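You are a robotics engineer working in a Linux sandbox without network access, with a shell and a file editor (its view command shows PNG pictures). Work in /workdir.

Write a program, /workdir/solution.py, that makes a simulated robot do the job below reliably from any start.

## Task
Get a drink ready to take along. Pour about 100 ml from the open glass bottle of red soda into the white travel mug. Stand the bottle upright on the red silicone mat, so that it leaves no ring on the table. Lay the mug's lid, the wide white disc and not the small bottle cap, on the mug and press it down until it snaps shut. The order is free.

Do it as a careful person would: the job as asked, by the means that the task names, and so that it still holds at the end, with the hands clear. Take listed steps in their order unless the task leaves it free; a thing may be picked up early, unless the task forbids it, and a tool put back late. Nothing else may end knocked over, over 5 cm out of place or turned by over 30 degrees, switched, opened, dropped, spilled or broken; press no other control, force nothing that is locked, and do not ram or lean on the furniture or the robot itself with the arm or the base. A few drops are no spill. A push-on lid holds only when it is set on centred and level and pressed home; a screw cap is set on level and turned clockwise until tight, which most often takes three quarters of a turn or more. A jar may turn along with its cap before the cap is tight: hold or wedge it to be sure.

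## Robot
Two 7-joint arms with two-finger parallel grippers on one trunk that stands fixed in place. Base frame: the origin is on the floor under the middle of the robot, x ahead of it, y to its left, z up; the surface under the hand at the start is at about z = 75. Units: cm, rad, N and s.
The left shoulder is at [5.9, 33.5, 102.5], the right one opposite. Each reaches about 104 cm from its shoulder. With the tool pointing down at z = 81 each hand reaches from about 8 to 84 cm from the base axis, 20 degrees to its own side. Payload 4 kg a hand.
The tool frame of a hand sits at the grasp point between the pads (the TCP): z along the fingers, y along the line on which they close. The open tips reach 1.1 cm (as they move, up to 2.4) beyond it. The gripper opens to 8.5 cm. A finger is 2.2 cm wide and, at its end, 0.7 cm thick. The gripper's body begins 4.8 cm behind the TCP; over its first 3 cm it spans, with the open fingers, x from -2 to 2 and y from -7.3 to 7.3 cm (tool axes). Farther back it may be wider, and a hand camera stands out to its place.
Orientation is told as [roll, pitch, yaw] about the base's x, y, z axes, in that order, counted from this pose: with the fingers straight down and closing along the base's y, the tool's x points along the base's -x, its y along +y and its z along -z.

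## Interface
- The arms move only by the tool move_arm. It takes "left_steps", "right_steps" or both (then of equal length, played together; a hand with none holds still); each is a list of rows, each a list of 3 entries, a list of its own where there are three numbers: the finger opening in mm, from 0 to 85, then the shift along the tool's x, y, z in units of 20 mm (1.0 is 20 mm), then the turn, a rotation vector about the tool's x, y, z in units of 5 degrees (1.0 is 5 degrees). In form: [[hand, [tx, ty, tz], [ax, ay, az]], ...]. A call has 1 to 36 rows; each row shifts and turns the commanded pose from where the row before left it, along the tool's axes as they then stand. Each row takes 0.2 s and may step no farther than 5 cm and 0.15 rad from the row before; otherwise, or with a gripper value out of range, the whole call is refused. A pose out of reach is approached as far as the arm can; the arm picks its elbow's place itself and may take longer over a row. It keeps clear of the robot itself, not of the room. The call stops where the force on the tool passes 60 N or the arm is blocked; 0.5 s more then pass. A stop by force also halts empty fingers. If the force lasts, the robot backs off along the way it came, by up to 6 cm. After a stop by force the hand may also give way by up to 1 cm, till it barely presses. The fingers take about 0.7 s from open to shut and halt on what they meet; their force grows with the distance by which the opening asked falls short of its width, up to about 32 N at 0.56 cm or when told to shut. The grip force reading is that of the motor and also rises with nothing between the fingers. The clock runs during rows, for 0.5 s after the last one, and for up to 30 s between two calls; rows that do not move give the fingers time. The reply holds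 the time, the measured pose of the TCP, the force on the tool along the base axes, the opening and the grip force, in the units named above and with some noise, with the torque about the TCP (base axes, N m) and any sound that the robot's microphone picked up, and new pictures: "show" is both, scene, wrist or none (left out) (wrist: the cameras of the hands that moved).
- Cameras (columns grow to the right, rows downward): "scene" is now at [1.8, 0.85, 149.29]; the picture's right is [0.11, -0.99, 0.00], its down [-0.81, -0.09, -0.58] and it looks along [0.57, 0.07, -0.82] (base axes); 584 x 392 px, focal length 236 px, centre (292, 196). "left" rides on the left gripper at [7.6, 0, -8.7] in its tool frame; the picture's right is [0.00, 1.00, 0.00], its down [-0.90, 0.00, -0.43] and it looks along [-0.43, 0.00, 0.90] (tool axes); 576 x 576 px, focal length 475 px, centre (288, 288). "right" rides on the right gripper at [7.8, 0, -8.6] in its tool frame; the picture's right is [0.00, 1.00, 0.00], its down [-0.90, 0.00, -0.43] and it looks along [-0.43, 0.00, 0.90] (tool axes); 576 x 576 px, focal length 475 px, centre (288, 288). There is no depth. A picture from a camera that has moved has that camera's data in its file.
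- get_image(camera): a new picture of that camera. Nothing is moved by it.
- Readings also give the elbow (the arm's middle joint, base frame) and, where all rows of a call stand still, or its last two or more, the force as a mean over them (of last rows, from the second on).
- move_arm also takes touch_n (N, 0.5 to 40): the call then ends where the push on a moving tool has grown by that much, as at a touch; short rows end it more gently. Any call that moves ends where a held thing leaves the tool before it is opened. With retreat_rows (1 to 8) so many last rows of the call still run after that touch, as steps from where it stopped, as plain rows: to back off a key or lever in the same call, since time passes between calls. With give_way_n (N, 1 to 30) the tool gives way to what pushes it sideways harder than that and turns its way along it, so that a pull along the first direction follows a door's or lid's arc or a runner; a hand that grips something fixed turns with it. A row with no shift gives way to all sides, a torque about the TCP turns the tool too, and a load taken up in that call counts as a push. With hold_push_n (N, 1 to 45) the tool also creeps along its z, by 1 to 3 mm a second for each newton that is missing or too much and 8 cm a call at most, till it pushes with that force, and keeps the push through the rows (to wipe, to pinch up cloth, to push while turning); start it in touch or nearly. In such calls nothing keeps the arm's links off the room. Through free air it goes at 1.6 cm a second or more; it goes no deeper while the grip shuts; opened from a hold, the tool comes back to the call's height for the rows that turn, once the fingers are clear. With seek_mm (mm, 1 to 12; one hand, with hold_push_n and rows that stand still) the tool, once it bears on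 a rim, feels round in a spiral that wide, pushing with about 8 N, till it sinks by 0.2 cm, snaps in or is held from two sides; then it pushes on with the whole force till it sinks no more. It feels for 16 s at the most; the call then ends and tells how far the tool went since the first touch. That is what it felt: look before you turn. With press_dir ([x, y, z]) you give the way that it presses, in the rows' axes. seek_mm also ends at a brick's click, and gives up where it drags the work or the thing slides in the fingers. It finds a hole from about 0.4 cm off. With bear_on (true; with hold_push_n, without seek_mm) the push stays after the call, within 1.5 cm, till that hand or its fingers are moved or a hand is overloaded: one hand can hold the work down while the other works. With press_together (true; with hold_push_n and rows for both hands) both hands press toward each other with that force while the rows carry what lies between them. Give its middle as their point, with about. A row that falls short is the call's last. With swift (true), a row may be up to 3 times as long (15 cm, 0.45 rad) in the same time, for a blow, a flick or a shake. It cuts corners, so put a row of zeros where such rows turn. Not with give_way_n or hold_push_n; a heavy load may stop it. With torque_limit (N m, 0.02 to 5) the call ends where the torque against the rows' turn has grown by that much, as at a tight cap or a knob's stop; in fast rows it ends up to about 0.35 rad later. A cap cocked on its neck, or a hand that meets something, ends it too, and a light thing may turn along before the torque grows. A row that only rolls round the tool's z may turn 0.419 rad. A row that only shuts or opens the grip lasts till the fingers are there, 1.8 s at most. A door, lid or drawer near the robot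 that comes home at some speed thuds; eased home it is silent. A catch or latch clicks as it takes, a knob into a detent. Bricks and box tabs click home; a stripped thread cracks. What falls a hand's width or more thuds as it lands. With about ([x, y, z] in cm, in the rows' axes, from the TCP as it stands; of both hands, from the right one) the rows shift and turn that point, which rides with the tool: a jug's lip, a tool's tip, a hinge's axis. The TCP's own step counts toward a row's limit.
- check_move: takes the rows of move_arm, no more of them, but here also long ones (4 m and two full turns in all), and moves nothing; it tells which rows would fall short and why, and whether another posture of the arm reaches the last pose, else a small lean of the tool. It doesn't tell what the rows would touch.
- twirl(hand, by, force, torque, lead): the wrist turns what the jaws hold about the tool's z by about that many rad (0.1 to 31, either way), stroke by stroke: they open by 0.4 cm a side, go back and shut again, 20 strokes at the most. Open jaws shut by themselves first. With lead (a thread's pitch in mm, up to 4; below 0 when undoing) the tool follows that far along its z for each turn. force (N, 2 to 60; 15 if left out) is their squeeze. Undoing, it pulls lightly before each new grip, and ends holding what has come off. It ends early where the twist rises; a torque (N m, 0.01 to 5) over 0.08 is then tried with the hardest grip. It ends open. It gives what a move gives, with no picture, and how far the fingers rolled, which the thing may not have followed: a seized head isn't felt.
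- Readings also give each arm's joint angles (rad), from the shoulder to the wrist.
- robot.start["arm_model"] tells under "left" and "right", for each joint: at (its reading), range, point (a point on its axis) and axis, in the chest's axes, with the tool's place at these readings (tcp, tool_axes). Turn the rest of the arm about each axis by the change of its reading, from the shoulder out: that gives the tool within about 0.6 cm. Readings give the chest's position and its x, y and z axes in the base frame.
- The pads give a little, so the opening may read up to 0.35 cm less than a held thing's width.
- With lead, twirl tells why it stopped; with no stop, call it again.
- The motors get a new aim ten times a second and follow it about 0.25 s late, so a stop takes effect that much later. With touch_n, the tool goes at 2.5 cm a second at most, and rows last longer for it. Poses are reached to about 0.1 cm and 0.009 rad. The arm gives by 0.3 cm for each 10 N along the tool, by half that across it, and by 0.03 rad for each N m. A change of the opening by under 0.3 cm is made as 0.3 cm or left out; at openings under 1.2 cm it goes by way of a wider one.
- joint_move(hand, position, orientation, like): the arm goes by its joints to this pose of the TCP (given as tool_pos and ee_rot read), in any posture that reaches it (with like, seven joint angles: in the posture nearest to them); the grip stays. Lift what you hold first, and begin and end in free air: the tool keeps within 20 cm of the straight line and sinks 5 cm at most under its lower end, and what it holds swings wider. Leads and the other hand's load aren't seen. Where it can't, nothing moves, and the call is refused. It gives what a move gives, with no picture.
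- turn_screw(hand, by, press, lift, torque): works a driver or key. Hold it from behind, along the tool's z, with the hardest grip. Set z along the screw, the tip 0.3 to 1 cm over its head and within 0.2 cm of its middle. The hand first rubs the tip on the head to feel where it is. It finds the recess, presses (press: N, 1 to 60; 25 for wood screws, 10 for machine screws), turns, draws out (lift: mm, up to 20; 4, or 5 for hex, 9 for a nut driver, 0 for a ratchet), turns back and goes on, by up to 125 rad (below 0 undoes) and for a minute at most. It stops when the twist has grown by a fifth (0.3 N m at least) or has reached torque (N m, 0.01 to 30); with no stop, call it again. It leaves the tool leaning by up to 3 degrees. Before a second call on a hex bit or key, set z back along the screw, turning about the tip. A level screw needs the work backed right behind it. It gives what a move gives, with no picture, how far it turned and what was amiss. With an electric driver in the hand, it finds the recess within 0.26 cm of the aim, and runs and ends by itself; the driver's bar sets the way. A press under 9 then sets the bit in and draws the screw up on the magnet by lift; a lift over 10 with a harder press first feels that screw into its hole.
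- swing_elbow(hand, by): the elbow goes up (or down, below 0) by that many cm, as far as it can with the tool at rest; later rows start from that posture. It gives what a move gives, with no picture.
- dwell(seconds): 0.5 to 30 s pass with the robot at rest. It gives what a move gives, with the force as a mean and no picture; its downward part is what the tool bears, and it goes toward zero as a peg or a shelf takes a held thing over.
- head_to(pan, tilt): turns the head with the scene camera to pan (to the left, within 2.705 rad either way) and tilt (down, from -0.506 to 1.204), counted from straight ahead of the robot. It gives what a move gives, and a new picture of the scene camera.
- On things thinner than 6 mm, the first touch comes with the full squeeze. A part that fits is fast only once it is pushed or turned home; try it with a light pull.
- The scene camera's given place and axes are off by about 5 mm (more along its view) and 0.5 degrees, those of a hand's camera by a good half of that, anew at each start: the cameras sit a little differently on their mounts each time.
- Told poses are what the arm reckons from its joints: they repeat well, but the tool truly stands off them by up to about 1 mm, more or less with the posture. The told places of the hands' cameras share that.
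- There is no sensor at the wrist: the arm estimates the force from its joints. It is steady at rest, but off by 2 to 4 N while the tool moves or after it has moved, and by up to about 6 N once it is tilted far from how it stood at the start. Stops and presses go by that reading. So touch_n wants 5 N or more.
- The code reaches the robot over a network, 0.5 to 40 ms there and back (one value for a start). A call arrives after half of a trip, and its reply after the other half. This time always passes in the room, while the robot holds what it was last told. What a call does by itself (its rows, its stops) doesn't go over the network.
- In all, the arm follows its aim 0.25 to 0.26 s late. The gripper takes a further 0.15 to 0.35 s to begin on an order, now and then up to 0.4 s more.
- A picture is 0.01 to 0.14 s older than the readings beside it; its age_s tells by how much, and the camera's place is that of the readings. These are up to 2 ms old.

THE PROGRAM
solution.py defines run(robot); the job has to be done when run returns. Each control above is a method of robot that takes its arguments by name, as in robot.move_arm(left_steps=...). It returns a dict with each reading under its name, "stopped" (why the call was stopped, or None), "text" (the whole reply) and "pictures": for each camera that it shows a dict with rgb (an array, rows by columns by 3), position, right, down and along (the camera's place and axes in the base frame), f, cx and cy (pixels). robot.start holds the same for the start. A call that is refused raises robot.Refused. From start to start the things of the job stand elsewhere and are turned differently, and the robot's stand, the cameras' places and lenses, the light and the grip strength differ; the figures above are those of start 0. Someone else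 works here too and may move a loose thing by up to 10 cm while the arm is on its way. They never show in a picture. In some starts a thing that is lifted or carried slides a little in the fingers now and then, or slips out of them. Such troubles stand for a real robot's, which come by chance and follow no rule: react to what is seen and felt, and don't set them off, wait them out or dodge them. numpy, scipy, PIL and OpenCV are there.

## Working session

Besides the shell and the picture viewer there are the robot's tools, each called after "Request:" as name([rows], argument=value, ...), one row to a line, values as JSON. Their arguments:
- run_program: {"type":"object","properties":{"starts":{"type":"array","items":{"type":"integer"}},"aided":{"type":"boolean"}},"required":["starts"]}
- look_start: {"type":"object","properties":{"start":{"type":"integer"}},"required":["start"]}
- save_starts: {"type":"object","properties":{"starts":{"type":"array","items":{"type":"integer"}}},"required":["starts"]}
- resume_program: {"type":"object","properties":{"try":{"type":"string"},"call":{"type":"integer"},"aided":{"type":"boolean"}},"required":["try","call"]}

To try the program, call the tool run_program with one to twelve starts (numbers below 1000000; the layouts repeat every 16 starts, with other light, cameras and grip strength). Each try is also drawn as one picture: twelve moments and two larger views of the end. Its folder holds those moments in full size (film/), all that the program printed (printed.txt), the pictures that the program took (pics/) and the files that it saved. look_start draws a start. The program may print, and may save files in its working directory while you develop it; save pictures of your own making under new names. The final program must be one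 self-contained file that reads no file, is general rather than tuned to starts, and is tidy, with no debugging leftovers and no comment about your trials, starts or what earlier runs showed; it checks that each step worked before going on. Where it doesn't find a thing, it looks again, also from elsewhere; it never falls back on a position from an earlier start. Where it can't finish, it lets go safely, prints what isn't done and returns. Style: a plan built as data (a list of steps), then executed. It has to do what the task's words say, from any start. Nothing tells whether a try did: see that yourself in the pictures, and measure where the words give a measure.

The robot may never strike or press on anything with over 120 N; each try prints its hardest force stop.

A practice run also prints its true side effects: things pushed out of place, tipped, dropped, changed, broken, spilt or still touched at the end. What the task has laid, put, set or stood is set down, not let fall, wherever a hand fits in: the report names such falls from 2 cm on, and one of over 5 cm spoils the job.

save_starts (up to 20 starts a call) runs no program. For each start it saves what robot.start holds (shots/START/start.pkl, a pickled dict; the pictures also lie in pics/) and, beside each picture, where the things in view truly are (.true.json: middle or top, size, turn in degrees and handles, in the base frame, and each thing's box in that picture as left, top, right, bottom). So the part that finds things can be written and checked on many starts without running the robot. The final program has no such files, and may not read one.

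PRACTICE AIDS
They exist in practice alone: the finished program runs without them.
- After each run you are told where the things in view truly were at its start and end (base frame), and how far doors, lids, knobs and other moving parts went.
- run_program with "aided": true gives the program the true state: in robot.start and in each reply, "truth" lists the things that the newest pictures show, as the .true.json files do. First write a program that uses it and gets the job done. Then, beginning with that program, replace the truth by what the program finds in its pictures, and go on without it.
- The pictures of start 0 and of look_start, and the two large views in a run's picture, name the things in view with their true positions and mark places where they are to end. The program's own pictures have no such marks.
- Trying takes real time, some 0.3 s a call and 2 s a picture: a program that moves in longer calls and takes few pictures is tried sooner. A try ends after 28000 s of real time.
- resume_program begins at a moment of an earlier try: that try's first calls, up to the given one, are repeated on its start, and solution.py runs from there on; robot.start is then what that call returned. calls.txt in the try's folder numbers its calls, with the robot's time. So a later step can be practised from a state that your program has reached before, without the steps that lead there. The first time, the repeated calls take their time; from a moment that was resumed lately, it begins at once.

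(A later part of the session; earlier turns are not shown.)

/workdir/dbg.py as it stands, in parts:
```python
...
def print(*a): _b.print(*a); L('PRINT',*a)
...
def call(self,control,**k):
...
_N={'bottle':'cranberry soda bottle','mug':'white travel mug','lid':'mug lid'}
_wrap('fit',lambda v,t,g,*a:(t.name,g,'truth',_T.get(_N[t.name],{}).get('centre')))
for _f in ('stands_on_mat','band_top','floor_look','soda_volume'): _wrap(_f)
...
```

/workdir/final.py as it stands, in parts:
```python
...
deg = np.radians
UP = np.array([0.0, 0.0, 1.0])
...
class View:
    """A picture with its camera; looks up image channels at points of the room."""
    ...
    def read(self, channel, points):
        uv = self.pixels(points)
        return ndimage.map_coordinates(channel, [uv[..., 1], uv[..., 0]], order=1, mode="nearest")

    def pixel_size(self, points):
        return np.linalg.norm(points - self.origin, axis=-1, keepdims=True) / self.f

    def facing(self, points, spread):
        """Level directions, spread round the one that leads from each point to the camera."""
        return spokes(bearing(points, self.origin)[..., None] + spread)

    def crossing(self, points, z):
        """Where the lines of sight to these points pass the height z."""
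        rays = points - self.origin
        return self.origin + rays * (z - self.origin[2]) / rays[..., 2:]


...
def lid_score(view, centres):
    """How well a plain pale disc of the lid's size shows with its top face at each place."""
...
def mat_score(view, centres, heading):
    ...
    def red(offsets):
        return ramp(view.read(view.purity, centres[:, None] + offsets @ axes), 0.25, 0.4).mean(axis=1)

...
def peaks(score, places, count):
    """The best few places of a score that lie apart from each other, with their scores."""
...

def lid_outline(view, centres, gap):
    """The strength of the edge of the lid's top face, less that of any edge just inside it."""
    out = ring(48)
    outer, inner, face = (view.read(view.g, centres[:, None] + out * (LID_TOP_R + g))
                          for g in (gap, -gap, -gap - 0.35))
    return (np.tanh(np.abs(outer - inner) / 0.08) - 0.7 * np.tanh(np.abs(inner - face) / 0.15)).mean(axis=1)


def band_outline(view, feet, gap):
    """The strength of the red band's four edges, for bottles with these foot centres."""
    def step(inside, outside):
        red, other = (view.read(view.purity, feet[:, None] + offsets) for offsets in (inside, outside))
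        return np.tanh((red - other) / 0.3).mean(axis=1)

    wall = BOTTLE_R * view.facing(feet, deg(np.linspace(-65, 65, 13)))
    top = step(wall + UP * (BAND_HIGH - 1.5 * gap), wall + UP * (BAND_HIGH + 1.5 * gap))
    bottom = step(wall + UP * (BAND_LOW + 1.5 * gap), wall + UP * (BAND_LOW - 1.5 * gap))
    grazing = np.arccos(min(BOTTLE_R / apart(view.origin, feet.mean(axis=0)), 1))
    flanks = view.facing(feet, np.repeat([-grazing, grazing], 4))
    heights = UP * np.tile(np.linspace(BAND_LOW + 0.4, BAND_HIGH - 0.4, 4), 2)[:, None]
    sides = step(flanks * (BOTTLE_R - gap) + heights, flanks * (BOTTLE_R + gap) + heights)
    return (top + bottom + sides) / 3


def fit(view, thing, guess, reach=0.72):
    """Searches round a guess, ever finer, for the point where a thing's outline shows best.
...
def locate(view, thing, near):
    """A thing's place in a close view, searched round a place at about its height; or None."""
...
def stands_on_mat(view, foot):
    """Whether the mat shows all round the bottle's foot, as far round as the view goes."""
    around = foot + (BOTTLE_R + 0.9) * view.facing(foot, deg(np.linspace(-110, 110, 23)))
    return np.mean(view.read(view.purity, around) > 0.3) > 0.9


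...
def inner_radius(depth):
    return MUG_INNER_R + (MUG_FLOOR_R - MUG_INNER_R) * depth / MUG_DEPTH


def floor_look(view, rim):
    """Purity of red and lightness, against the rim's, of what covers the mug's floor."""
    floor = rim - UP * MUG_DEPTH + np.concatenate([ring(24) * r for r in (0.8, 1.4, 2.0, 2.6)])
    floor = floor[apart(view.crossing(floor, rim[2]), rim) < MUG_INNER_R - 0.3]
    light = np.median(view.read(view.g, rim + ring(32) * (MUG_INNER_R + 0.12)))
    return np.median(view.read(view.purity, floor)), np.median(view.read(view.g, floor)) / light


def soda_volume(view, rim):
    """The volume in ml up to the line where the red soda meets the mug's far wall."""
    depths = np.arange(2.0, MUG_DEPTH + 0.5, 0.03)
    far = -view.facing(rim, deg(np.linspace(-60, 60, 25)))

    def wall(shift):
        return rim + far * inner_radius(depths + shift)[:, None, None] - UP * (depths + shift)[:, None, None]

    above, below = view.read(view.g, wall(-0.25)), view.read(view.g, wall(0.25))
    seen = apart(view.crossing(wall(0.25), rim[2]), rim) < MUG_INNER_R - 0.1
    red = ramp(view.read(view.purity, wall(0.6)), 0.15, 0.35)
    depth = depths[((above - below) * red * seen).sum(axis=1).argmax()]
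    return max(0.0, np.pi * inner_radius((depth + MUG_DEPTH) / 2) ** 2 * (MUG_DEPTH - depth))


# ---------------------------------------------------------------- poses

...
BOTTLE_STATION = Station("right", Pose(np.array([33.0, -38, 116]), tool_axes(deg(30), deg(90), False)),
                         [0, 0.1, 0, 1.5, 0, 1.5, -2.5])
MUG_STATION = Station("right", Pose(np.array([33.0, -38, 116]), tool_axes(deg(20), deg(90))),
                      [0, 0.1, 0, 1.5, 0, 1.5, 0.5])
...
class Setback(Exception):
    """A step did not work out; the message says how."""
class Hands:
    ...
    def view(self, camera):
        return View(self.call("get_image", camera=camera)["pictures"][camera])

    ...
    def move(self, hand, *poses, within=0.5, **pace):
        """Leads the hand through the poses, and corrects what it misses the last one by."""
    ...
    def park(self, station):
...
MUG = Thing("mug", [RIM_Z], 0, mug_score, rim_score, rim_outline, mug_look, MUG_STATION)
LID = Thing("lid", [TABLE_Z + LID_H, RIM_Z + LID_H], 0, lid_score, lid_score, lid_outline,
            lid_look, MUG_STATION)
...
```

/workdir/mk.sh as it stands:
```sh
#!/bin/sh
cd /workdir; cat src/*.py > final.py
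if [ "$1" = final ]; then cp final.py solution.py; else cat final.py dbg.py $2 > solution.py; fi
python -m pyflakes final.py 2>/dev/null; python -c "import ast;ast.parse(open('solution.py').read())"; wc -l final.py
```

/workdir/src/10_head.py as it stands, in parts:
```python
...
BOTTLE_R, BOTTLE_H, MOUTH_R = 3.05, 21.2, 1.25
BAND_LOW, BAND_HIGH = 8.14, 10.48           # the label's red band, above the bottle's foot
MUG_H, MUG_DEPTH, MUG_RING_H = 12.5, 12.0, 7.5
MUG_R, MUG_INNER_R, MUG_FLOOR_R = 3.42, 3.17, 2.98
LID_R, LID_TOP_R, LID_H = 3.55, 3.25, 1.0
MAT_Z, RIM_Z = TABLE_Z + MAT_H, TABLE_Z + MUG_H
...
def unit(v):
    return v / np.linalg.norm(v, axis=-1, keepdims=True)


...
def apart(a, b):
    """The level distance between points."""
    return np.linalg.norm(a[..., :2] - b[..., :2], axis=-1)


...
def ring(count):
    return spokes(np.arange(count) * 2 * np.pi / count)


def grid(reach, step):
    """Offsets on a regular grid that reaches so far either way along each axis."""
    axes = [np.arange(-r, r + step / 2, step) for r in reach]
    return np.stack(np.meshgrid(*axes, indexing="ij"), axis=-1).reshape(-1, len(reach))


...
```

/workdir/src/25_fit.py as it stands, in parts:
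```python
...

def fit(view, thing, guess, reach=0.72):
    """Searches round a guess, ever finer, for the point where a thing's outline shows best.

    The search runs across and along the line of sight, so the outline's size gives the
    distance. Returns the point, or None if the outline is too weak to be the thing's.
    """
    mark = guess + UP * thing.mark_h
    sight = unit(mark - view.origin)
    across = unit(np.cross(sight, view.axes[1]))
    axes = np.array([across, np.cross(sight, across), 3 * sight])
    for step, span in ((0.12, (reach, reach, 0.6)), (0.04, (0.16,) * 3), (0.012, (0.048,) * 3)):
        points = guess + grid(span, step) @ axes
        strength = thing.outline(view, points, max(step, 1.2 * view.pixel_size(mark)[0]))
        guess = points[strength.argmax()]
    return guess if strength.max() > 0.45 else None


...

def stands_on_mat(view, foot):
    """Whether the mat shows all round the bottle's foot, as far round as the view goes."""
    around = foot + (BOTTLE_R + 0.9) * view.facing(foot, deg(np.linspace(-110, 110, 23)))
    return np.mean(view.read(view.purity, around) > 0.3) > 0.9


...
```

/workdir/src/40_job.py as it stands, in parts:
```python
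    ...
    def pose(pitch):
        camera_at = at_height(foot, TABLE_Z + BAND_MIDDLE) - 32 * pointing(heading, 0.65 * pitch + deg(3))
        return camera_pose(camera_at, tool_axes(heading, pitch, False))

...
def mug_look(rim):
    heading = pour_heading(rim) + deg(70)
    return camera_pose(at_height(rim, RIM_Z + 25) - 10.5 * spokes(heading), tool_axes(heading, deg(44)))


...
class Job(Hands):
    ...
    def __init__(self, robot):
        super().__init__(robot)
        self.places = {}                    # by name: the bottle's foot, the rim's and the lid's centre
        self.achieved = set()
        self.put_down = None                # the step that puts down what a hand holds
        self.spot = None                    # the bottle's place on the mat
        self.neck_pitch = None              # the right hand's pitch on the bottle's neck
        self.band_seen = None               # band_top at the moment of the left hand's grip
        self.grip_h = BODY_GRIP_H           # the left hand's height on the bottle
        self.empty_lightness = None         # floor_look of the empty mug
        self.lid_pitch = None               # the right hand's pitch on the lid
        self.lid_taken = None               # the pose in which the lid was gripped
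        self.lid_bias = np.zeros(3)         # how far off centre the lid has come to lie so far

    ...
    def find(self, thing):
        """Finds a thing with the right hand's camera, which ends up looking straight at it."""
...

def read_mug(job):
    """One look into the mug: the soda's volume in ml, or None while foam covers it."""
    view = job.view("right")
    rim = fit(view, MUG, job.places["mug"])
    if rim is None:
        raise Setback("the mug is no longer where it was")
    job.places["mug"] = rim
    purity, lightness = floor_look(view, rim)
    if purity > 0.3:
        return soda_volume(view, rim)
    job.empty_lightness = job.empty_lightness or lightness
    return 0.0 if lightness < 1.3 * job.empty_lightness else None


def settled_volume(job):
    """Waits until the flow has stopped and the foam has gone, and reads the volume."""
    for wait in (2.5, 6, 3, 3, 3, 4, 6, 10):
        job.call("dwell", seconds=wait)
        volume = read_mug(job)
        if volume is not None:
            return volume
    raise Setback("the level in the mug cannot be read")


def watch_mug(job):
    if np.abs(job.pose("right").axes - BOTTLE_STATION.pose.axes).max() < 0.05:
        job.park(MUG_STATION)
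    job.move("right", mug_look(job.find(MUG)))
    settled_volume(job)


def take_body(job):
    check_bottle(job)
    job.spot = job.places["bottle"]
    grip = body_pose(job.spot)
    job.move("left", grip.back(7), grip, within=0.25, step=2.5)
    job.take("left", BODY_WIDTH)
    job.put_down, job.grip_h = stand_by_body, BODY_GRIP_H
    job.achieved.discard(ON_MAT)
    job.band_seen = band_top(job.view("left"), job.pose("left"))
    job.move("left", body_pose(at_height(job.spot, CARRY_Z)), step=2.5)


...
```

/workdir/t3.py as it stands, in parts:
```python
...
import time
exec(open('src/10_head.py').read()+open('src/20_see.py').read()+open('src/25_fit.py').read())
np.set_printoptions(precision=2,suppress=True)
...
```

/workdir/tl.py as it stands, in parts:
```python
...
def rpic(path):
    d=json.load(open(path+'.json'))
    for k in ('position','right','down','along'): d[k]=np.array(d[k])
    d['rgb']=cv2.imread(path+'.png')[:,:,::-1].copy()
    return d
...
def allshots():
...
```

View /tmp/a.png

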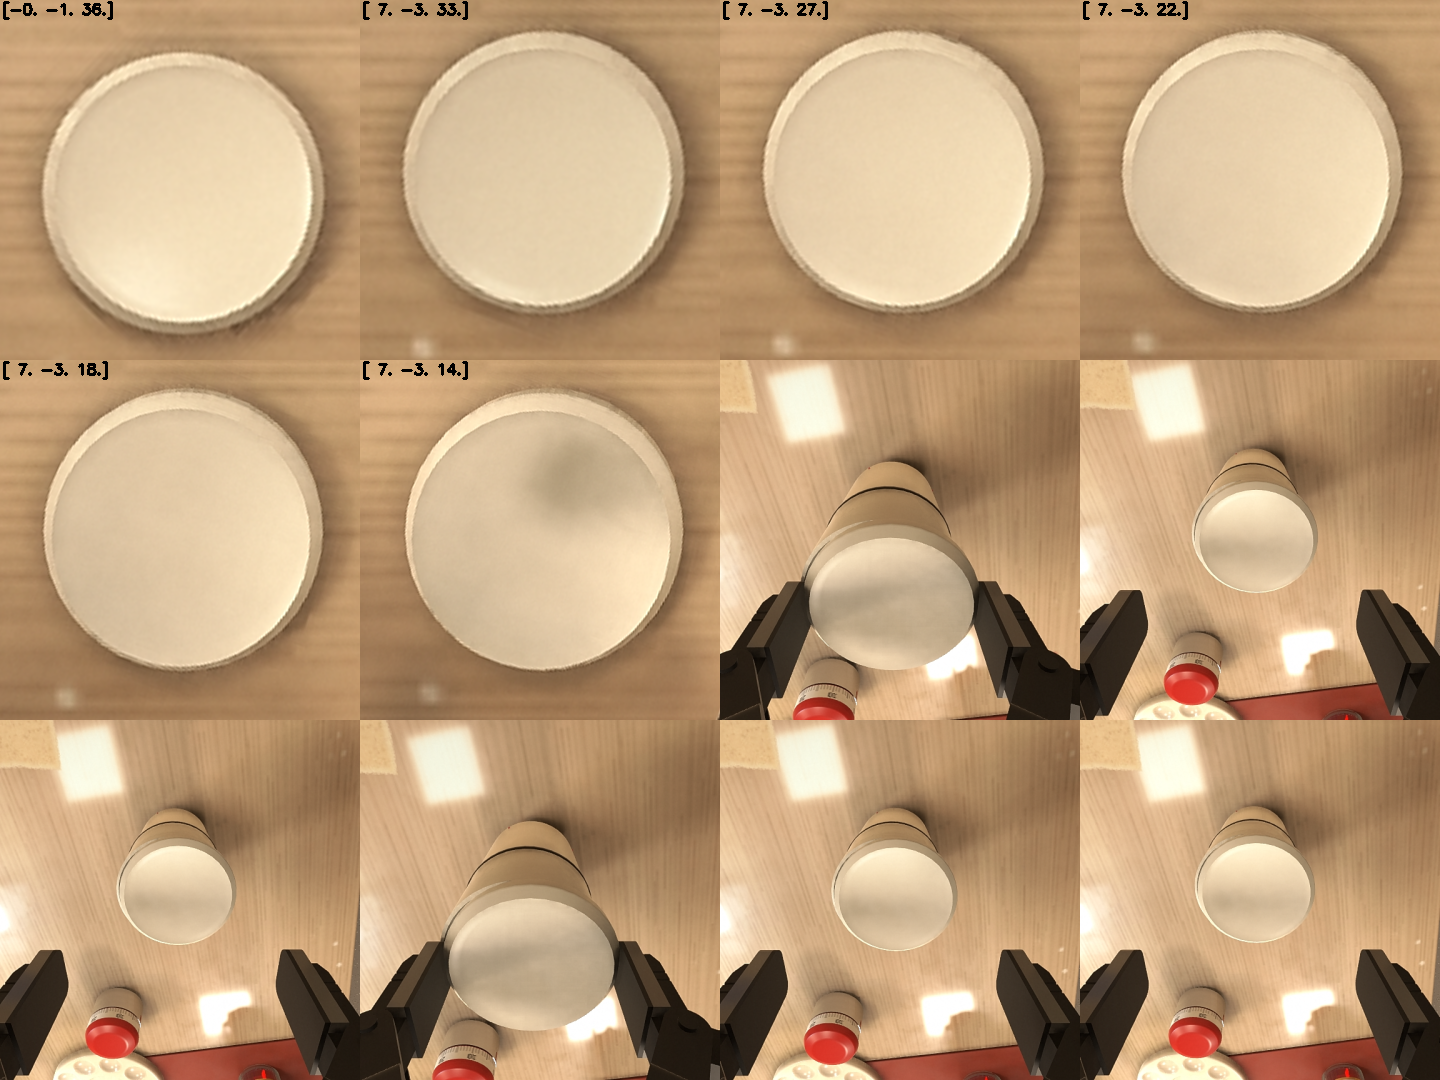

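```bash
cd /workdir && cat > t8.py <<'EOF'
from tl import *
exec(open('final.py').read())
np.set_printoptions(precision=2,suppress=True,linewidth=200)
F=sorted(glob.glob('runs/009_start1/pics/*right.png'))[8:]
V=[View(rpic(f[:-4])) for f in F]
G=[np.array([42.1,5.2,76.0])]*6
F2=sorted(glob.glob('runs/008_start1/pics/*right.png'))[-6:]
V+=[View(rpic(f[:-4])) for f in F2]; G+=[np.array([53.8,-7.1,88.5])]*6
for v,g in zip(V,G):
    c=fit(v,LID,g,1.44)
    if c is None: print(None); continue
    out=v.facing(c,deg(np.linspace(-95,95,39)))
    best=[]
    for dz in np.arange(0,1.3,0.05):
        for r in np.arange(3.4,3.8,0.01):
            P=c-UP*dz+out*r; gp=max(0.03,v.pixel_size(c)[0])
            best.append((np.abs(v.read(v.b,P+out*gp)-v.read(v.b,P-out*gp)).mean(),dz,r))
    print(c,v.origin-c,np.array(max(best)))
EOF
python t8.py
```

```text
[42.    5.21 77.16] [-0.05 -0.92 35.22] [0.25 0.95 3.4 ]
[42.74  5.07 77.49] [ 6.44 -2.63 31.31] [0.11 0.   3.4 ]
[42.74  5.08 77.35] [ 6.46 -2.51 25.16] [0.11 0.   3.4 ]
[42.69  5.16 76.94] [ 6.53 -2.56 20.68] [0.12 0.   3.43]
[42.71  5.11 76.8 ] [ 6.45 -2.57 16.82] [0.13 0.   3.42]
[42.1   5.2  75.96] [ 7.08 -2.68 13.66] [0.23 0.4  3.58]
[54.23 -7.26 90.11] [-1.68 -7.52  9.48] [0.11 0.35 3.62]
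[54.11 -7.25 88.37] [-1.53 -7.51 15.27] [0.13 0.3  3.61]
[54.09 -7.27 88.4 ] [-1.26 -7.49 16.24] [0.13 0.4  3.59]
[54.18 -7.29 90.17] [-1.67 -7.45  9.49] [0.11 0.35 3.62]
[54.2  -7.46 88.35] [-1.56 -7.32 15.33] [0.13 0.4  3.58]
[54.2  -7.49 88.38] [-1.47 -7.34 16.23] [0.13 0.3  3.59]
```

```bash
cd /workdir && python - <<'EOF'
import re
p='src/25_fit.py'; s=open(p).read()
a=s.index('def lid_outline'); b=s.index('def band_outline')
s=s[:a]+'''def lid_outline(view, centres, gap):
    """The strength of the edge of the lid's top face and of the near half of its outer edge."""
    def edge(middles, radius, out):
        outer, inner = (view.read(view.b, middles[:, None] + out * (radius + g)) for g in (gap, -gap))
        return np.tanh(np.abs(outer - inner) / 0.07).mean(axis=1)

    near_half = view.facing(centres, deg(np.linspace(-90, 90, 25)))
    return (edge(centres, LID_TOP_R, ring(48)) + edge(centres - UP * LID_BEVEL, LID_R, near_half)) / 2


'''+s[b:]
open(p,'w').write(s)
p='src/10_head.py'; s=open(p).read()
s=s.replace("LID_R, LID_TOP_R, LID_H = 3.55, 3.25, 1.0","LID_R, LID_TOP_R, LID_H, LID_BEVEL = 3.53, 3.2, 1.0, 0.4")
open(p,'w').write(s)
EOF
./mk.sh dbg; cat > t8.py <<'EOF'
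from tl import *
exec(open('final.py').read())
np.set_printoptions(precision=2,suppress=True,linewidth=200)
F=sorted(glob.glob('runs/009_start1/pics/*right.png'))[8:]
V=[View(rpic(f[:-4])) for f in F]
G=[np.array([42.1,5.2,76.0])]*6
F2=sorted(glob.glob('runs/008_start1/pics/*right.png'))[-6:]
V+=[View(rpic(f[:-4])) for f in F2]; G+=[np.array([53.8,-7.1,z]) for z in (90,88.5,88.5,90,88.5,88.5)]
for v,g in zip(V,G):
    c=fit(v,LID,g,1.44)
    if c is None: print(None); continue
    out=v.facing(c,deg(np.linspace(-95,95,39)))
    best=[]; gp=max(0.03,v.pixel_size(c)[0])
    for dz in np.arange(0,1.3,0.05):
        for r in np.arange(3.4,3.8,0.01):
            P=c-UP*dz+out*r
            best.append((np.abs(v.read(v.b,P+out*gp)-v.read(v.b,P-out*gp)).mean(),dz,r))
    print(c,v.origin-c,np.array(max(best)),lid_outline(v,c[None],1.2*gp))
A=allshots(); print({(a[1],a[2]) for a in A})
for s,tag,k,p,tr in A:
    if k=='right' and 'lid' in tag:
        v=View(p); c=locate(v,LID,np.r_[tr['lid'],76]); print(s,tag,None if c is None else (c-np.r_[tr['lid'],76],v.origin-c,lid_outline(v,c[None],1.2*v.pixel_size(c)[0])))
EOF
python t8.py
```

```text
948 final.py
[41.77  5.26 77.12] [ 0.18 -0.97 35.26] [0.19 1.25 3.6 ] [0.93]
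[42.29  5.14 76.9 ] [ 6.89 -2.7  31.9 ] [0.33 1.   3.51] [0.93]
[42.21  5.14 76.14] [ 6.99 -2.57 26.37] [0.32 0.5  3.55] [0.94]
[42.22  5.17 76.21] [ 7.   -2.57 21.41] [0.28 0.55 3.54] [0.93]
[42.26  5.15 76.31] [ 6.9  -2.61 17.31] [0.24 0.5  3.53] [0.93]
[42.2   5.15 76.22] [ 6.98 -2.63 13.4 ] [0.23 0.45 3.53] [0.96]
[54.22 -7.4  90.28] [-1.67 -7.38  9.31] [0.11 0.4  3.54] [0.86]
[54.06 -7.4  88.77] [-1.48 -7.36 14.87] [0.12 0.5  3.53] [0.88]
[54.05 -7.41 88.77] [-1.22 -7.35 15.87] [0.13 0.45 3.53] [0.86]
[54.15 -7.4  90.31] [-1.64 -7.34  9.35] [0.11 0.35 3.56] [0.86]
[54.16 -7.58 88.69] [-1.52 -7.2  14.99] [0.13 0.4  3.55] [0.86]
[54.18 -7.61 88.76] [-1.45 -7.22 15.85] [0.13 0.4  3.53] [0.86]
{('survey', 'left'), ('mug', 'right'), ('bottle', 'right'), ('bottle2', 'right'), ('start', 'left'), ('survey', 'scene'), ('start', 'scene'), ('lid', 'right'), ('survey', 'right'), ('start', 'right')}
7 lid (array([ 0.2 , -0.34,  0.85]), array([-5.84, -8.57, 31.67]), array([0.96], dtype=float32))
8 lid (array([  5.57, -11.65,  -0.5 ]), array([-11.43,   2.78,  32.97]), array([0.64], dtype=float32))
9 lid (array([  4.29, -10.43,   1.29]), array([-11.56,   2.71,  31.2 ]), array([0.65], dtype=float32))
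10 lid (array([-0.31, -0.13,  0.46]), array([-5.55, -8.95, 32.14]), array([0.95], dtype=float32))
11 lid (array([  4.88, -11.1 ,  -0.15]), array([-11.58,   2.99,  32.8 ]), array([0.68], dtype=float32))
12 lid (array([  5.72, -11.92,   0.38]), array([-11.44,   2.83,  32.21]), array([0.71], dtype=float32))
13 lid (array([-0.12, -0.31,  0.79]), array([-4.84, -9.09, 31.82]), array([0.95], dtype=float32))
14 lid (array([-0.4 , -0.12,  0.69]), array([-5.68, -8.5 , 31.93]), array([0.96], dtype=float32))
15 lid (array([  5.44, -11.91,   0.94]), array([-10.95,   2.57,  31.62]), array([0.69], dtype=float32))
16 lid (array([  6.1 , -11.99,  -0.02]), array([-11.45,   2.83,  32.54]), array([0.68], dtype=float32))
20 lid (array([  6.3 , -11.83,   0.16]), array([-11.2 ,   2.43,  32.44]), array([0.7], dtype=float32))
22 lid (array([  6.38, -12.32,   0.19]), array([-11.23,   2.8 ,  32.4 ]), array([0.72], dtype=float32))
```

```bash
cd /workdir && python - <<'EOF'
p='src/25_fit.py'; s=open(p).read()
a=s.index('def lid_outline'); b=s.index('def band_outline')
s=s[:a]+'''def lid_outline(view, centres, gap):
    """The strength of the lid's top edge and the near half of its outer edge, round a plain face."""
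    def edge(middles, radius, out, gap):
        outer, inner = (view.read(view.b, middles[:, None] + out * (radius + g)) for g in (gap, -gap))
        return np.tanh(np.abs(outer - inner) / 0.07).mean(axis=1)

    near_half = view.facing(centres, deg(np.linspace(-90, 90, 25)))
    edges = edge(centres, LID_TOP_R, ring(48), gap) + edge(centres - UP * LID_BEVEL, LID_R, near_half, gap)
    return (edges - edge(centres, LID_TOP_R - gap - 0.3, ring(24), 0.1)) / 2


'''+s[b:]
open(p,'w').write(s)
EOF
./mk.sh dbg; cat >> t8.py <<'EOF'
        print('    ',[ (np.round(pl[:2]-tr['lid']),round(sc,2),(lambda q:None if q is None else round(float(lid_outline(v,q[None],1.2*v.pixel_size(q)[0])[0]),2))(fit(v,LID,pl))) for pl,sc in peaks(lambda part: lid_score(v, part), np.r_[tr['lid'],76]+grid((13,13,0),0.2), 3) if sc>0.2])
EOF
python t8.py
```

```text
949 final.py
[41.79  5.13 75.64] [ 0.16 -0.84 36.74] [0.25 0.   3.54] [0.85]
[42.14  5.19 75.58] [ 7.04 -2.75 33.22] [0.33 0.35 3.59] [0.82]
[42.16  5.18 75.83] [ 7.04 -2.61 26.68] [0.32 0.45 3.58] [0.82]
[42.17  5.22 75.98] [ 7.05 -2.62 21.64] [0.29 0.45 3.57] [0.82]
[42.21  5.16 76.21] [ 6.95 -2.62 17.41] [0.23 0.55 3.55] [0.83]
[42.2   5.15 76.22] [ 6.98 -2.63 13.4 ] [0.23 0.45 3.53] [0.86]
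[54.22 -7.42 90.31] [-1.67 -7.36  9.28] [0.11 0.4  3.54] [0.72]
[54.06 -7.4  88.77] [-1.48 -7.36 14.87] [0.12 0.5  3.53] [0.76]
[54.05 -7.4  88.77] [-1.22 -7.36 15.87] [0.12 0.45 3.54] [0.76]
[54.15 -7.4  90.31] [-1.64 -7.34  9.35] [0.11 0.35 3.56] [0.73]
[54.16 -7.57 88.7 ] [-1.52 -7.21 14.98] [0.13 0.45 3.55] [0.76]
[54.21 -7.53 88.46] [-1.48 -7.3  16.15] [0.13 0.35 3.56] [0.72]
{('survey', 'right'), ('start', 'scene'), ('lid', 'right'), ('bottle', 'right'), ('survey', 'scene'), ('start', 'left'), ('start', 'right'), ('bottle2', 'right'), ('mug', 'right'), ('survey', 'left')}
7 lid (array([ 0.34, -0.12, -0.95]), array([-5.98, -8.79, 33.47]), array([0.79], dtype=float32))
     [(array([ 0., -0.]), 0.8, 0.79), (array([  6., -12.]), 0.39, 0.46), (array([-3.,  6.]), 0.34, None)]
8 lid (array([ 0.09,  0.45, -0.84]), array([-5.95, -9.32, 33.31]), array([0.81], dtype=float32))
     [(array([  5., -12.]), 0.92, None), (array([-0., -0.]), 0.84, 0.81), (array([-4.,  6.]), 0.32, None)]
9 lid (array([-0.03,  0.22, -1.17]), array([-7.24, -7.94, 33.66]), array([0.8], dtype=float32))
     [(array([  5., -10.]), 0.91, 0.52), (array([-0., -0.]), 0.81, 0.8), (array([-4.,  6.]), 0.34, None)]
10 lid (array([-0.28, -0.1 ,  0.47]), array([-5.58, -8.98, 32.13]), array([0.8], dtype=float32))
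     [(array([-1., -1.]), 0.65, 0.8), (array([-4.,  6.]), 0.36, None), (array([ 4., -5.]), 0.34, None)]
11 lid (array([-0.34,  0.01,  0.38]), array([-6.36, -8.12, 32.27]), array([0.79], dtype=float32))
     [(array([  5., -11.]), 0.93, 0.5), (array([-1., -0.]), 0.84, 0.79), (array([ 5., -5.]), 0.28, None)]
12 lid (array([ 0.16, -0.5 ,  0.99]), array([-5.88, -8.59, 31.6 ]), array([0.81], dtype=float32))
     [(array([  6., -12.]), 0.89, 0.52), (array([ 0., -1.]), 0.71, 0.81), (array([-2.,  6.]), 0.26, None)]
13 lid (array([-0.05, -0.19,  0.01]), array([-4.91, -9.21, 32.6 ]), array([0.82], dtype=float32))
     [(array([-0., -1.]), 0.72, 0.82), (array([-4.,  6.]), 0.36, None), (array([ 4., -5.]), 0.29, None)]
14 lid (array([-0.25,  0.15, -0.76]), array([-5.83, -8.77, 33.38]), array([0.82], dtype=float32))
     [(array([-1., -0.]), 0.71, 0.82), (array([-4.,  6.]), 0.31, None), (array([10., -4.]), 0.29, None)]
15 lid (array([ 0.03, -0.02,  1.21]), array([-5.54, -9.32, 31.35]), array([0.81], dtype=float32))
     [(array([  6., -12.]), 0.89, 0.49), (array([ 0., -0.]), 0.74, 0.81), (array([-3.,  6.]), 0.36, None)]
16 lid (array([ 0.27,  0.14, -1.07]), array([-5.62, -9.3 , 33.59]), array([0.83], dtype=float32))
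     [(array([  6., -12.]), 0.86, 0.5), (array([-0., -0.]), 0.82, 0.83), (array([-3.,  5.]), 0.34, None)]
20 lid (array([-0.46,  0.25,  0.67]), array([-4.44, -9.65, 31.93]), array([0.79], dtype=float32))
     [(array([  6., -12.]), 0.85, 0.5), (array([-0., -0.]), 0.74, 0.79), (array([-4.,  6.]), 0.29, None)]
22 lid (array([-0.33,  0.08,  0.13]), array([-4.52, -9.6 , 32.46]), array([0.81], dtype=float32))
     [(array([  6., -12.]), 0.87, 0.57), (array([-0., -0.]), 0.69, 0.81), (array([-4.,  6.]), 0.36, None)]
```

```bash
cd /workdir && python - <<'EOF'
p='src/25_fit.py'; s=open(p).read()
s=s.replace("np.abs(outer - inner) / 0.07","np.abs(outer - inner) / 0.12")
a=s.index('def fit('); b=s.index('def stands_on_mat')
s=s[:a]+'''def best_outline(view, thing, guess, reach):
    """Searches round a guess, ever finer, for the strongest outline; returns its strength and place.

    The search runs across and along the line of sight, so the outline's size gives the distance.
    """
    mark = guess + UP * thing.mark_h
    sight = unit(mark - view.origin)
    across = unit(np.cross(sight, view.axes[1]))
    axes = np.array([across, np.cross(sight, across), 3 * sight])
    for step, span in ((0.12, (reach, reach, 0.6)), (0.04, (0.16,) * 3), (0.012, (0.048,) * 3)):
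        points = guess + grid(span, step) @ axes
        strength = thing.outline(view, points, max(step, 1.2 * view.pixel_size(mark)[0]))
        guess = points[strength.argmax()]
    return strength.max(), guess


def fit(view, thing, *guesses, reach=0.72):
    """A thing's exact place near one of the guesses, or None if no outline there is the thing's."""
    strength, place = max((best_outline(view, thing, guess, reach) for guess in guesses), key=lambda f: f[0])
    return place if strength > 0.45 else None


def locate(view, thing, near):
    """A thing's place in a close view, searched round a place at about its height; or None."""
    found = peaks(lambda part: thing.close_score(view, part), near + grid((13, 13, 0), 0.2), 3)
    guesses = [place for place, score in found if score > 0.3]
    return fit(view, thing, *guesses) if guesses else None


'''+s[b:]
open(p,'w').write(s)
EOF
./mk.sh dbg; sed -i 's/fit(v,LID,g,1.44)/fit(v,LID,g,reach=1.44)/' t8.py; python t8.py
```

```text
951 final.py
[41.79  5.13 75.91] [ 0.16 -0.84 36.47] [0.25 0.05 3.52] [0.81]
[42.2   5.15 76.07] [ 6.98 -2.71 32.73] [0.34 0.6  3.55] [0.8]
[42.2   5.15 76.07] [ 7.   -2.58 26.44] [0.32 0.45 3.55] [0.81]
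[42.21  5.19 76.09] [ 7.01 -2.59 21.53] [0.29 0.45 3.55] [0.8]
[42.24  5.16 76.24] [ 6.92 -2.62 17.38] [0.24 0.5  3.54] [0.8]
[42.2   5.15 76.22] [ 6.98 -2.63 13.4 ] [0.23 0.45 3.53] [0.82]
[54.19 -7.42 90.3 ] [-1.64 -7.36  9.29] [0.11 0.35 3.54] [0.66]
[54.06 -7.41 88.77] [-1.48 -7.35 14.87] [0.13 0.45 3.53] [0.69]
[54.05 -7.4  88.77] [-1.22 -7.36 15.87] [0.12 0.45 3.54] [0.68]
[54.15 -7.42 90.35] [-1.64 -7.32  9.31] [0.11 0.35 3.55] [0.66]
[54.15 -7.59 88.72] [-1.51 -7.19 14.96] [0.13 0.4  3.54] [0.68]
[54.18 -7.59 88.72] [-1.45 -7.24 15.89] [0.13 0.4  3.55] [0.66]
{('survey', 'left'), ('start', 'scene'), ('start', 'right'), ('lid', 'right'), ('survey', 'scene'), ('bottle2', 'right'), ('survey', 'right'), ('mug', 'right'), ('start', 'left'), ('bottle', 'right')}
7 lid (array([ 0.2 , -0.35,  0.86]), array([-5.84, -8.56, 31.66]), array([0.78], dtype=float32))
     [(array([ 0., -0.]), 0.8, 0.78), (array([  6., -12.]), 0.39, None), (array([-3.,  6.]), 0.34, None)]
8 lid (array([-0.04,  0.22,  0.39]), array([-5.82, -9.09, 32.08]), array([0.79], dtype=float32))
     [(array([  5., -12.]), 0.92, None), (array([-0., -0.]), 0.84, 0.79), (array([-4.,  6.]), 0.32, None)]
9 lid (array([-0.26, -0.01,  0.78]), array([-7.01, -7.71, 31.71]), array([0.78], dtype=float32))
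     [(array([  5., -10.]), 0.91, None), (array([-0., -0.]), 0.81, 0.78), (array([-4.,  6.]), 0.34, None)]
10 lid (array([-0.31, -0.13,  0.46]), array([-5.55, -8.95, 32.14]), array([0.78], dtype=float32))
     [(array([-1., -1.]), 0.65, 0.78), (array([-4.,  6.]), 0.36, None), (array([ 4., -5.]), 0.34, None)]
11 lid (array([-0.36, -0.03,  0.39]), array([-6.34, -8.08, 32.26]), array([0.75], dtype=float32))
     [(array([  5., -11.]), 0.93, None), (array([-1., -0.]), 0.84, 0.75), (array([ 5., -5.]), 0.28, None)]
12 lid (array([ 0.11, -0.52,  1.1 ]), array([-5.83, -8.57, 31.49]), array([0.76], dtype=float32))
     [(array([  6., -12.]), 0.89, None), (array([ 0., -1.]), 0.71, 0.76), (array([-2.,  6.]), 0.26, None)]
13 lid (array([-0.09, -0.32,  0.72]), array([-4.87, -9.08, 31.89]), array([0.79], dtype=float32))
     [(array([-0., -1.]), 0.72, 0.79), (array([-4.,  6.]), 0.36, None), (array([ 4., -5.]), 0.29, None)]
14 lid (array([-0.29,  0.06, -0.5 ]), array([-5.79, -8.68, 33.12]), array([0.78], dtype=float32))
     [(array([-1., -0.]), 0.71, 0.78), (array([-4.,  6.]), 0.31, None), (array([10., -4.]), 0.29, None)]
15 lid (array([ 0.01, -0.01,  1.  ]), array([-5.52, -9.33, 31.56]), array([0.8], dtype=float32))
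     [(array([  6., -12.]), 0.89, None), (array([ 0., -0.]), 0.74, 0.8), (array([-3.,  6.]), 0.36, None)]
16 lid (array([ 0.16, -0.05,  0.12]), array([-5.51, -9.11, 32.4 ]), array([0.8], dtype=float32))
     [(array([  6., -12.]), 0.86, None), (array([-0., -0.]), 0.82, 0.8), (array([-3.,  5.]), 0.34, None)]
20 lid (array([-0.45,  0.15,  0.97]), array([-4.45, -9.55, 31.63]), array([0.78], dtype=float32))
     [(array([  6., -12.]), 0.85, None), (array([-0., -0.]), 0.74, 0.78), (array([-4.,  6.]), 0.29, None)]
22 lid (array([-0.31, -0.02,  0.6 ]), array([-4.54, -9.5 , 31.99]), array([0.8], dtype=float32))
     [(array([  6., -12.]), 0.87, None), (array([-0., -0.]), 0.69, 0.8), (array([-4.,  6.]), 0.36, None)]
```

```bash
cd /workdir && python - <<'EOF'
p='src/25_fit.py'; s=open(p).read()
a=s.index('def floor_look')
s=s[:a]+'''def floor_look(view, rim):
    """What covers the mug's floor: its purity of red, and its lightness against the rim's."""
    floor = rim - UP * MUG_DEPTH + np.concatenate([ring(36) * r for r in (0.6, 1.2, 1.8, 2.2, 2.6)])
    floor = floor[apart(view.crossing(floor, rim[2]), rim) < MUG_INNER_R - 0.2]
    light = np.median(view.read(view.g, rim + ring(32) * (MUG_INNER_R + 0.12)))
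    return np.median(view.read(view.purity, floor)), np.mean(view.read(view.g, floor)) / light


def soda_volume(view, rim):
    """The volume in ml up to the line where the dark soda meets the mug's far wall."""
    depths = np.arange(2.0, MUG_DEPTH + 0.3, 0.03)
    far = -view.facing(rim, deg(np.linspace(-60, 60, 25)))

    def wall(shift):
        return rim + far * inner_radius(depths + shift)[:, None, None] - UP * (depths + shift)[:, None, None]

    above, below = view.read(view.g, wall(-0.25)), view.read(view.g, wall(0.25))
    seen = apart(view.crossing(wall(-0.25), rim[2]), rim) < MUG_INNER_R - 0.15
    seen &= apart(view.crossing(wall(0.25), rim[2]), rim) < MUG_INNER_R - 0.15
    depth = depths[(np.clip(above - below, -0.2, 0.2) * seen).sum(axis=1).argmax()]
    return max(0.0, np.pi * inner_radius((depth + MUG_DEPTH) / 2) ** 2 * (MUG_DEPTH - depth))


'''
s=s.replace("view.read(view.purity, around) > 0.3","view.read(view.purity, around) > 0.24")
s=s.replace("flanks * (BOTTLE_R - gap) + heights, flanks * (BOTTLE_R + gap) + heights","flanks * (BAND_R - gap) + heights, flanks * (BAND_R + gap) + heights")
open(p,'w').write(s)
p='src/20_see.py'; s=open(p).read()
s=s.replace("offsets @ axes), 0.25, 0.4)","offsets @ axes), 0.18, 0.3)")
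open(p,'w').write(s)
p='src/10_head.py'; s=open(p).read()
s=s.replace("BAND_LOW, BAND_HIGH = 8.14, 10.48           # the label's red band, above the bottle's foot","BAND_R, BAND_LOW, BAND_HIGH = 3.0, 8.14, 10.48      # the label's red band")
open(p,'w').write(s)
EOF
grep -n "OPEN, SHUT" -B3 src/*.py; ./mk.sh dbg; python t4.py; python - <<'EOF'
from tl import *
exec(open('final.py').read())
F=sorted(glob.glob('runs/009_start1/pics/*right.png'))[1:8]
for f in F:
    v=View(rpic(f[:-4])); rim=fit(v,MUG,np.array([53.75,-7.08,87.72])); print(np.round(v.origin-rim),floor_look(v,rim),soda_volume(v,rim))
EOF
```

```text
src/30_move.py-1-# ---------------------------------------------------------------- poses
src/30_move.py-2-
src/30_move.py:3:OPEN, SHUT = 85, 0
951 final.py
7 [-0.2 -0.6] 0.96 0.0 0.9
8 [-1.   0.2] 0.98 0.0 0.6
9 [-0.4 -0.4] 0.98 0.0 0.7
10 [-1.   0.2] 0.92 0.0 0.6
11 [-0.2  0.4] 0.94 0.0 0.6
12 [-1.   0.2] 0.93 0.0 0.6
13 [-1.4 -0.4] 0.89 0.0 0.6
14 [0.2 0.8] 0.92 0.0 0.6
15 [0.2 0.6] 0.99 0.0 0.7
16 [-0.6 -0.2] 0.89 0.0 0.7
20 [-1.  -0.8] 0.92 0.0 0.7
22 [-0.2 -1.6] 0.96 0.0 0.7
106_right.png [54.35 -7.46 87.8 ] [0.07 0.32] 0.0
109_right.png [54.36 -7.43 87.73] [0.07 0.51] 43.3
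113_right.png [54.36 -7.44 87.73] [0.07 0.54] 17.9
117_right.png [54.36 -7.43 87.73] [0.07 0.53] 21.3
122_right.png [54.36 -7.44 87.73] [0.07 0.55] 26.4
124_right.png [54.36 -7.43 87.73] [0.07 0.59] 277.4
129_right.png [54.36 -7.43 87.73] [0.07 0.63] 118.3
135_right.png [54.36 -7.43 87.73] [0.07 0.65] 118.3
140_right.png [54.35 -7.45 87.8 ] [0.61 0.04] 73.3
146_right.png [54.35 -7.45 87.8 ] [0.6  0.05] 75.0
151_right.png [54.35 -7.45 87.8 ] [0.58 0.05] 81.0
157_right.png [54.35 -7.45 87.8 ] [0.6  0.05] 81.0
159_right.png [54.35 -7.45 87.8 ] [0.61 0.05] 81.9
163_right.png [54.35 -7.46 87.8 ] [0.61 0.04] 82.7
168_right.png [54.35 -7.46 87.8 ] [0.61 0.04] 83.6
172_right.png [54.35 -7.44 87.77] [0.6  0.05] 81.9
176_right.png [54.35 -7.46 87.8 ] [0.59 0.05] 83.6
181_right.png [54.35 -7.46 87.8 ] [0.59 0.05] 82.7
185_right.png [54.35 -7.44 87.77] [0.59 0.05] 81.9
0 [(array([ 0.04, -0.17, -0.15]), True), (array([ 0.01, -0.05, -0.08]), True), 2.02, 2.05]
2 [(array([ 0.18, -0.69, -0.83]), True), (array([ 0.14, -0.7 , -0.8 ]), True), 1.66, 1.66]
3 [(array([-0.12,  0.14,  0.01]), True), (array([-0.15,  0.14,  0.03]), True), 2.11, 2.23]
4 [(array([ 0.11, -0.3 , -0.01]), True), (array([ 0.15, -0.36,  0.05]), True), 2.2, 2.2]
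5 [(array([ 0.31, -0.18,  0.2 ]), True), (array([ 0.43, -0.41,  0.08]), True), 2.38, 2.32]
6 [(array([ 0.01, -0.28, -0.32]), True), (array([ 0.05, -0.36, -0.28]), True), 2.02, 1.15]
[ -2. -10.  25.] (np.float32(0.07078527), np.float32(0.28247544)) 4.467571419456059
[-0. -0. 20.] (np.float32(0.06900415), np.float32(0.29375753)) 0.0
[-0. -0. 14.] (np.float32(0.06930989), np.float32(0.29363298)) 1.1161811579420347
[-3. -2. 14.] (np.float32(0.06941421), np.float32(0.29761598)) 1.1161811579420347
[-5. -3. 14.] (np.float32(0.087456726), np.float32(0.22493102)) 2.791342445124381
[-6. -4. 18.] (np.float32(0.09796418), np.float32(0.18515207)) 1.9536283565880015
[-9. -5. 25.] (np.float32(0.10212608), np.float32(0.15696527)) 1.1161811579420347
```

```bash
cd /workdir && python - <<'EOF'
p='src/40_job.py'; s=open(p).read()
a=s.index('def read_mug'); b=s.index('def take_body')
s=s[:a]+'''def read_mug(job):
    """One look into the mug: the soda's volume in ml, or None while light foam covers it."""
    view = job.view("right")
    rim = fit(view, MUG, job.places["mug"])
    if rim is None:
        raise Setback("the mug is no longer where it was")
    job.places["mug"] = rim
    purity, lightness = floor_look(view, rim)
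    if purity > 0.3:
        job.dry_lightness = 0.0
        return soda_volume(view, rim)
    if lightness < 1.25 * job.dry_lightness:
        job.dry_lightness = lightness
        return 0.0
    return None


def settled_volume(job):
    """Waits until the flow has stopped and the foam has gone, and reads the volume."""
    before = 0.0
    for wait in (3, 4, 3, 3, 3, 3, 4, 6, 10):
        job.call("dwell", seconds=wait)
        volume = read_mug(job)
        if volume is not None and before is not None and abs(volume - before) < 2.5:
            return volume
        before = volume
    raise Setback("the level in the mug cannot be read")


def watch_mug(job):
    if np.abs(job.pose("right").axes - BOTTLE_STATION.pose.axes).max() < 0.05:
        job.park(MUG_STATION)
    job.move("right", mug_look(job.find(MUG)))
    job.dry_lightness = np.inf
    read_mug(job)


'''+s[b:]
s=s.replace("self.empty_lightness = None         # floor_look of the empty mug","self.dry_lightness = np.inf         # of the mug's bare floor; zero once soda has been seen on it")
open(p,'w').write(s)
p='dbg.py'; s=open(p).read()
s=s.replace("lambda v,t,g,*a:","lambda v,t,g,*a:")
open(p,'w').write(s)
EOF
./mk.sh dbg
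```

```text
957 final.py
```

Request:
run_program(starts=[1], aided=true)

```text
start 1: the program ran to its end; ended at 324 s after 158 calls; force stops 0; side effects: none; picture: runs/010_start1/film.png
truly, at the start (base frame, cm): cranberry soda bottle middle [70.5, 4.9, 85.6], turned 74.0 degrees; white travel mug middle [54.0, -7.2, 81.3], turned -165.0 degrees; silicone iron rest middle [50.0, 30.0, 75.2], turned 180.0 degrees
truly, at the end (base frame, cm): cranberry soda bottle middle [50.0, 30.1, 86.0], turned 90.0 degrees; white travel mug middle [54.0, -7.2, 81.3], turned -165.0 degrees; silicone iron rest middle [50.0, 30.0, 75.2], turned 180.0 degrees; used round brush middle [41.0, -50.1, 84.1], turned -180.0 degrees; used flat brush middle [40.5, -51.0, 84.6], turned 180.0 degrees; used filbert brush middle [41.2, -52.0, 83.6], turned 180.0 degrees; brown brush pot middle [43.0, -51.0, 80.2], turned 180.0 degrees; forest practice board middle [70.5, 50.0, 75.3], turned -90.0 degrees
truly, parts that move: dial turns from 0 (shut) to 355 (open) degrees: 0 at the start, 0 to 0 on the way, 0 at the end
Setback in take_neck: the right hand was stopped in row 6 (right hand): the held thing left the tool; the commanded pose is now the measured one.
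The mug holds 111 ml.
The drink is ready.
```

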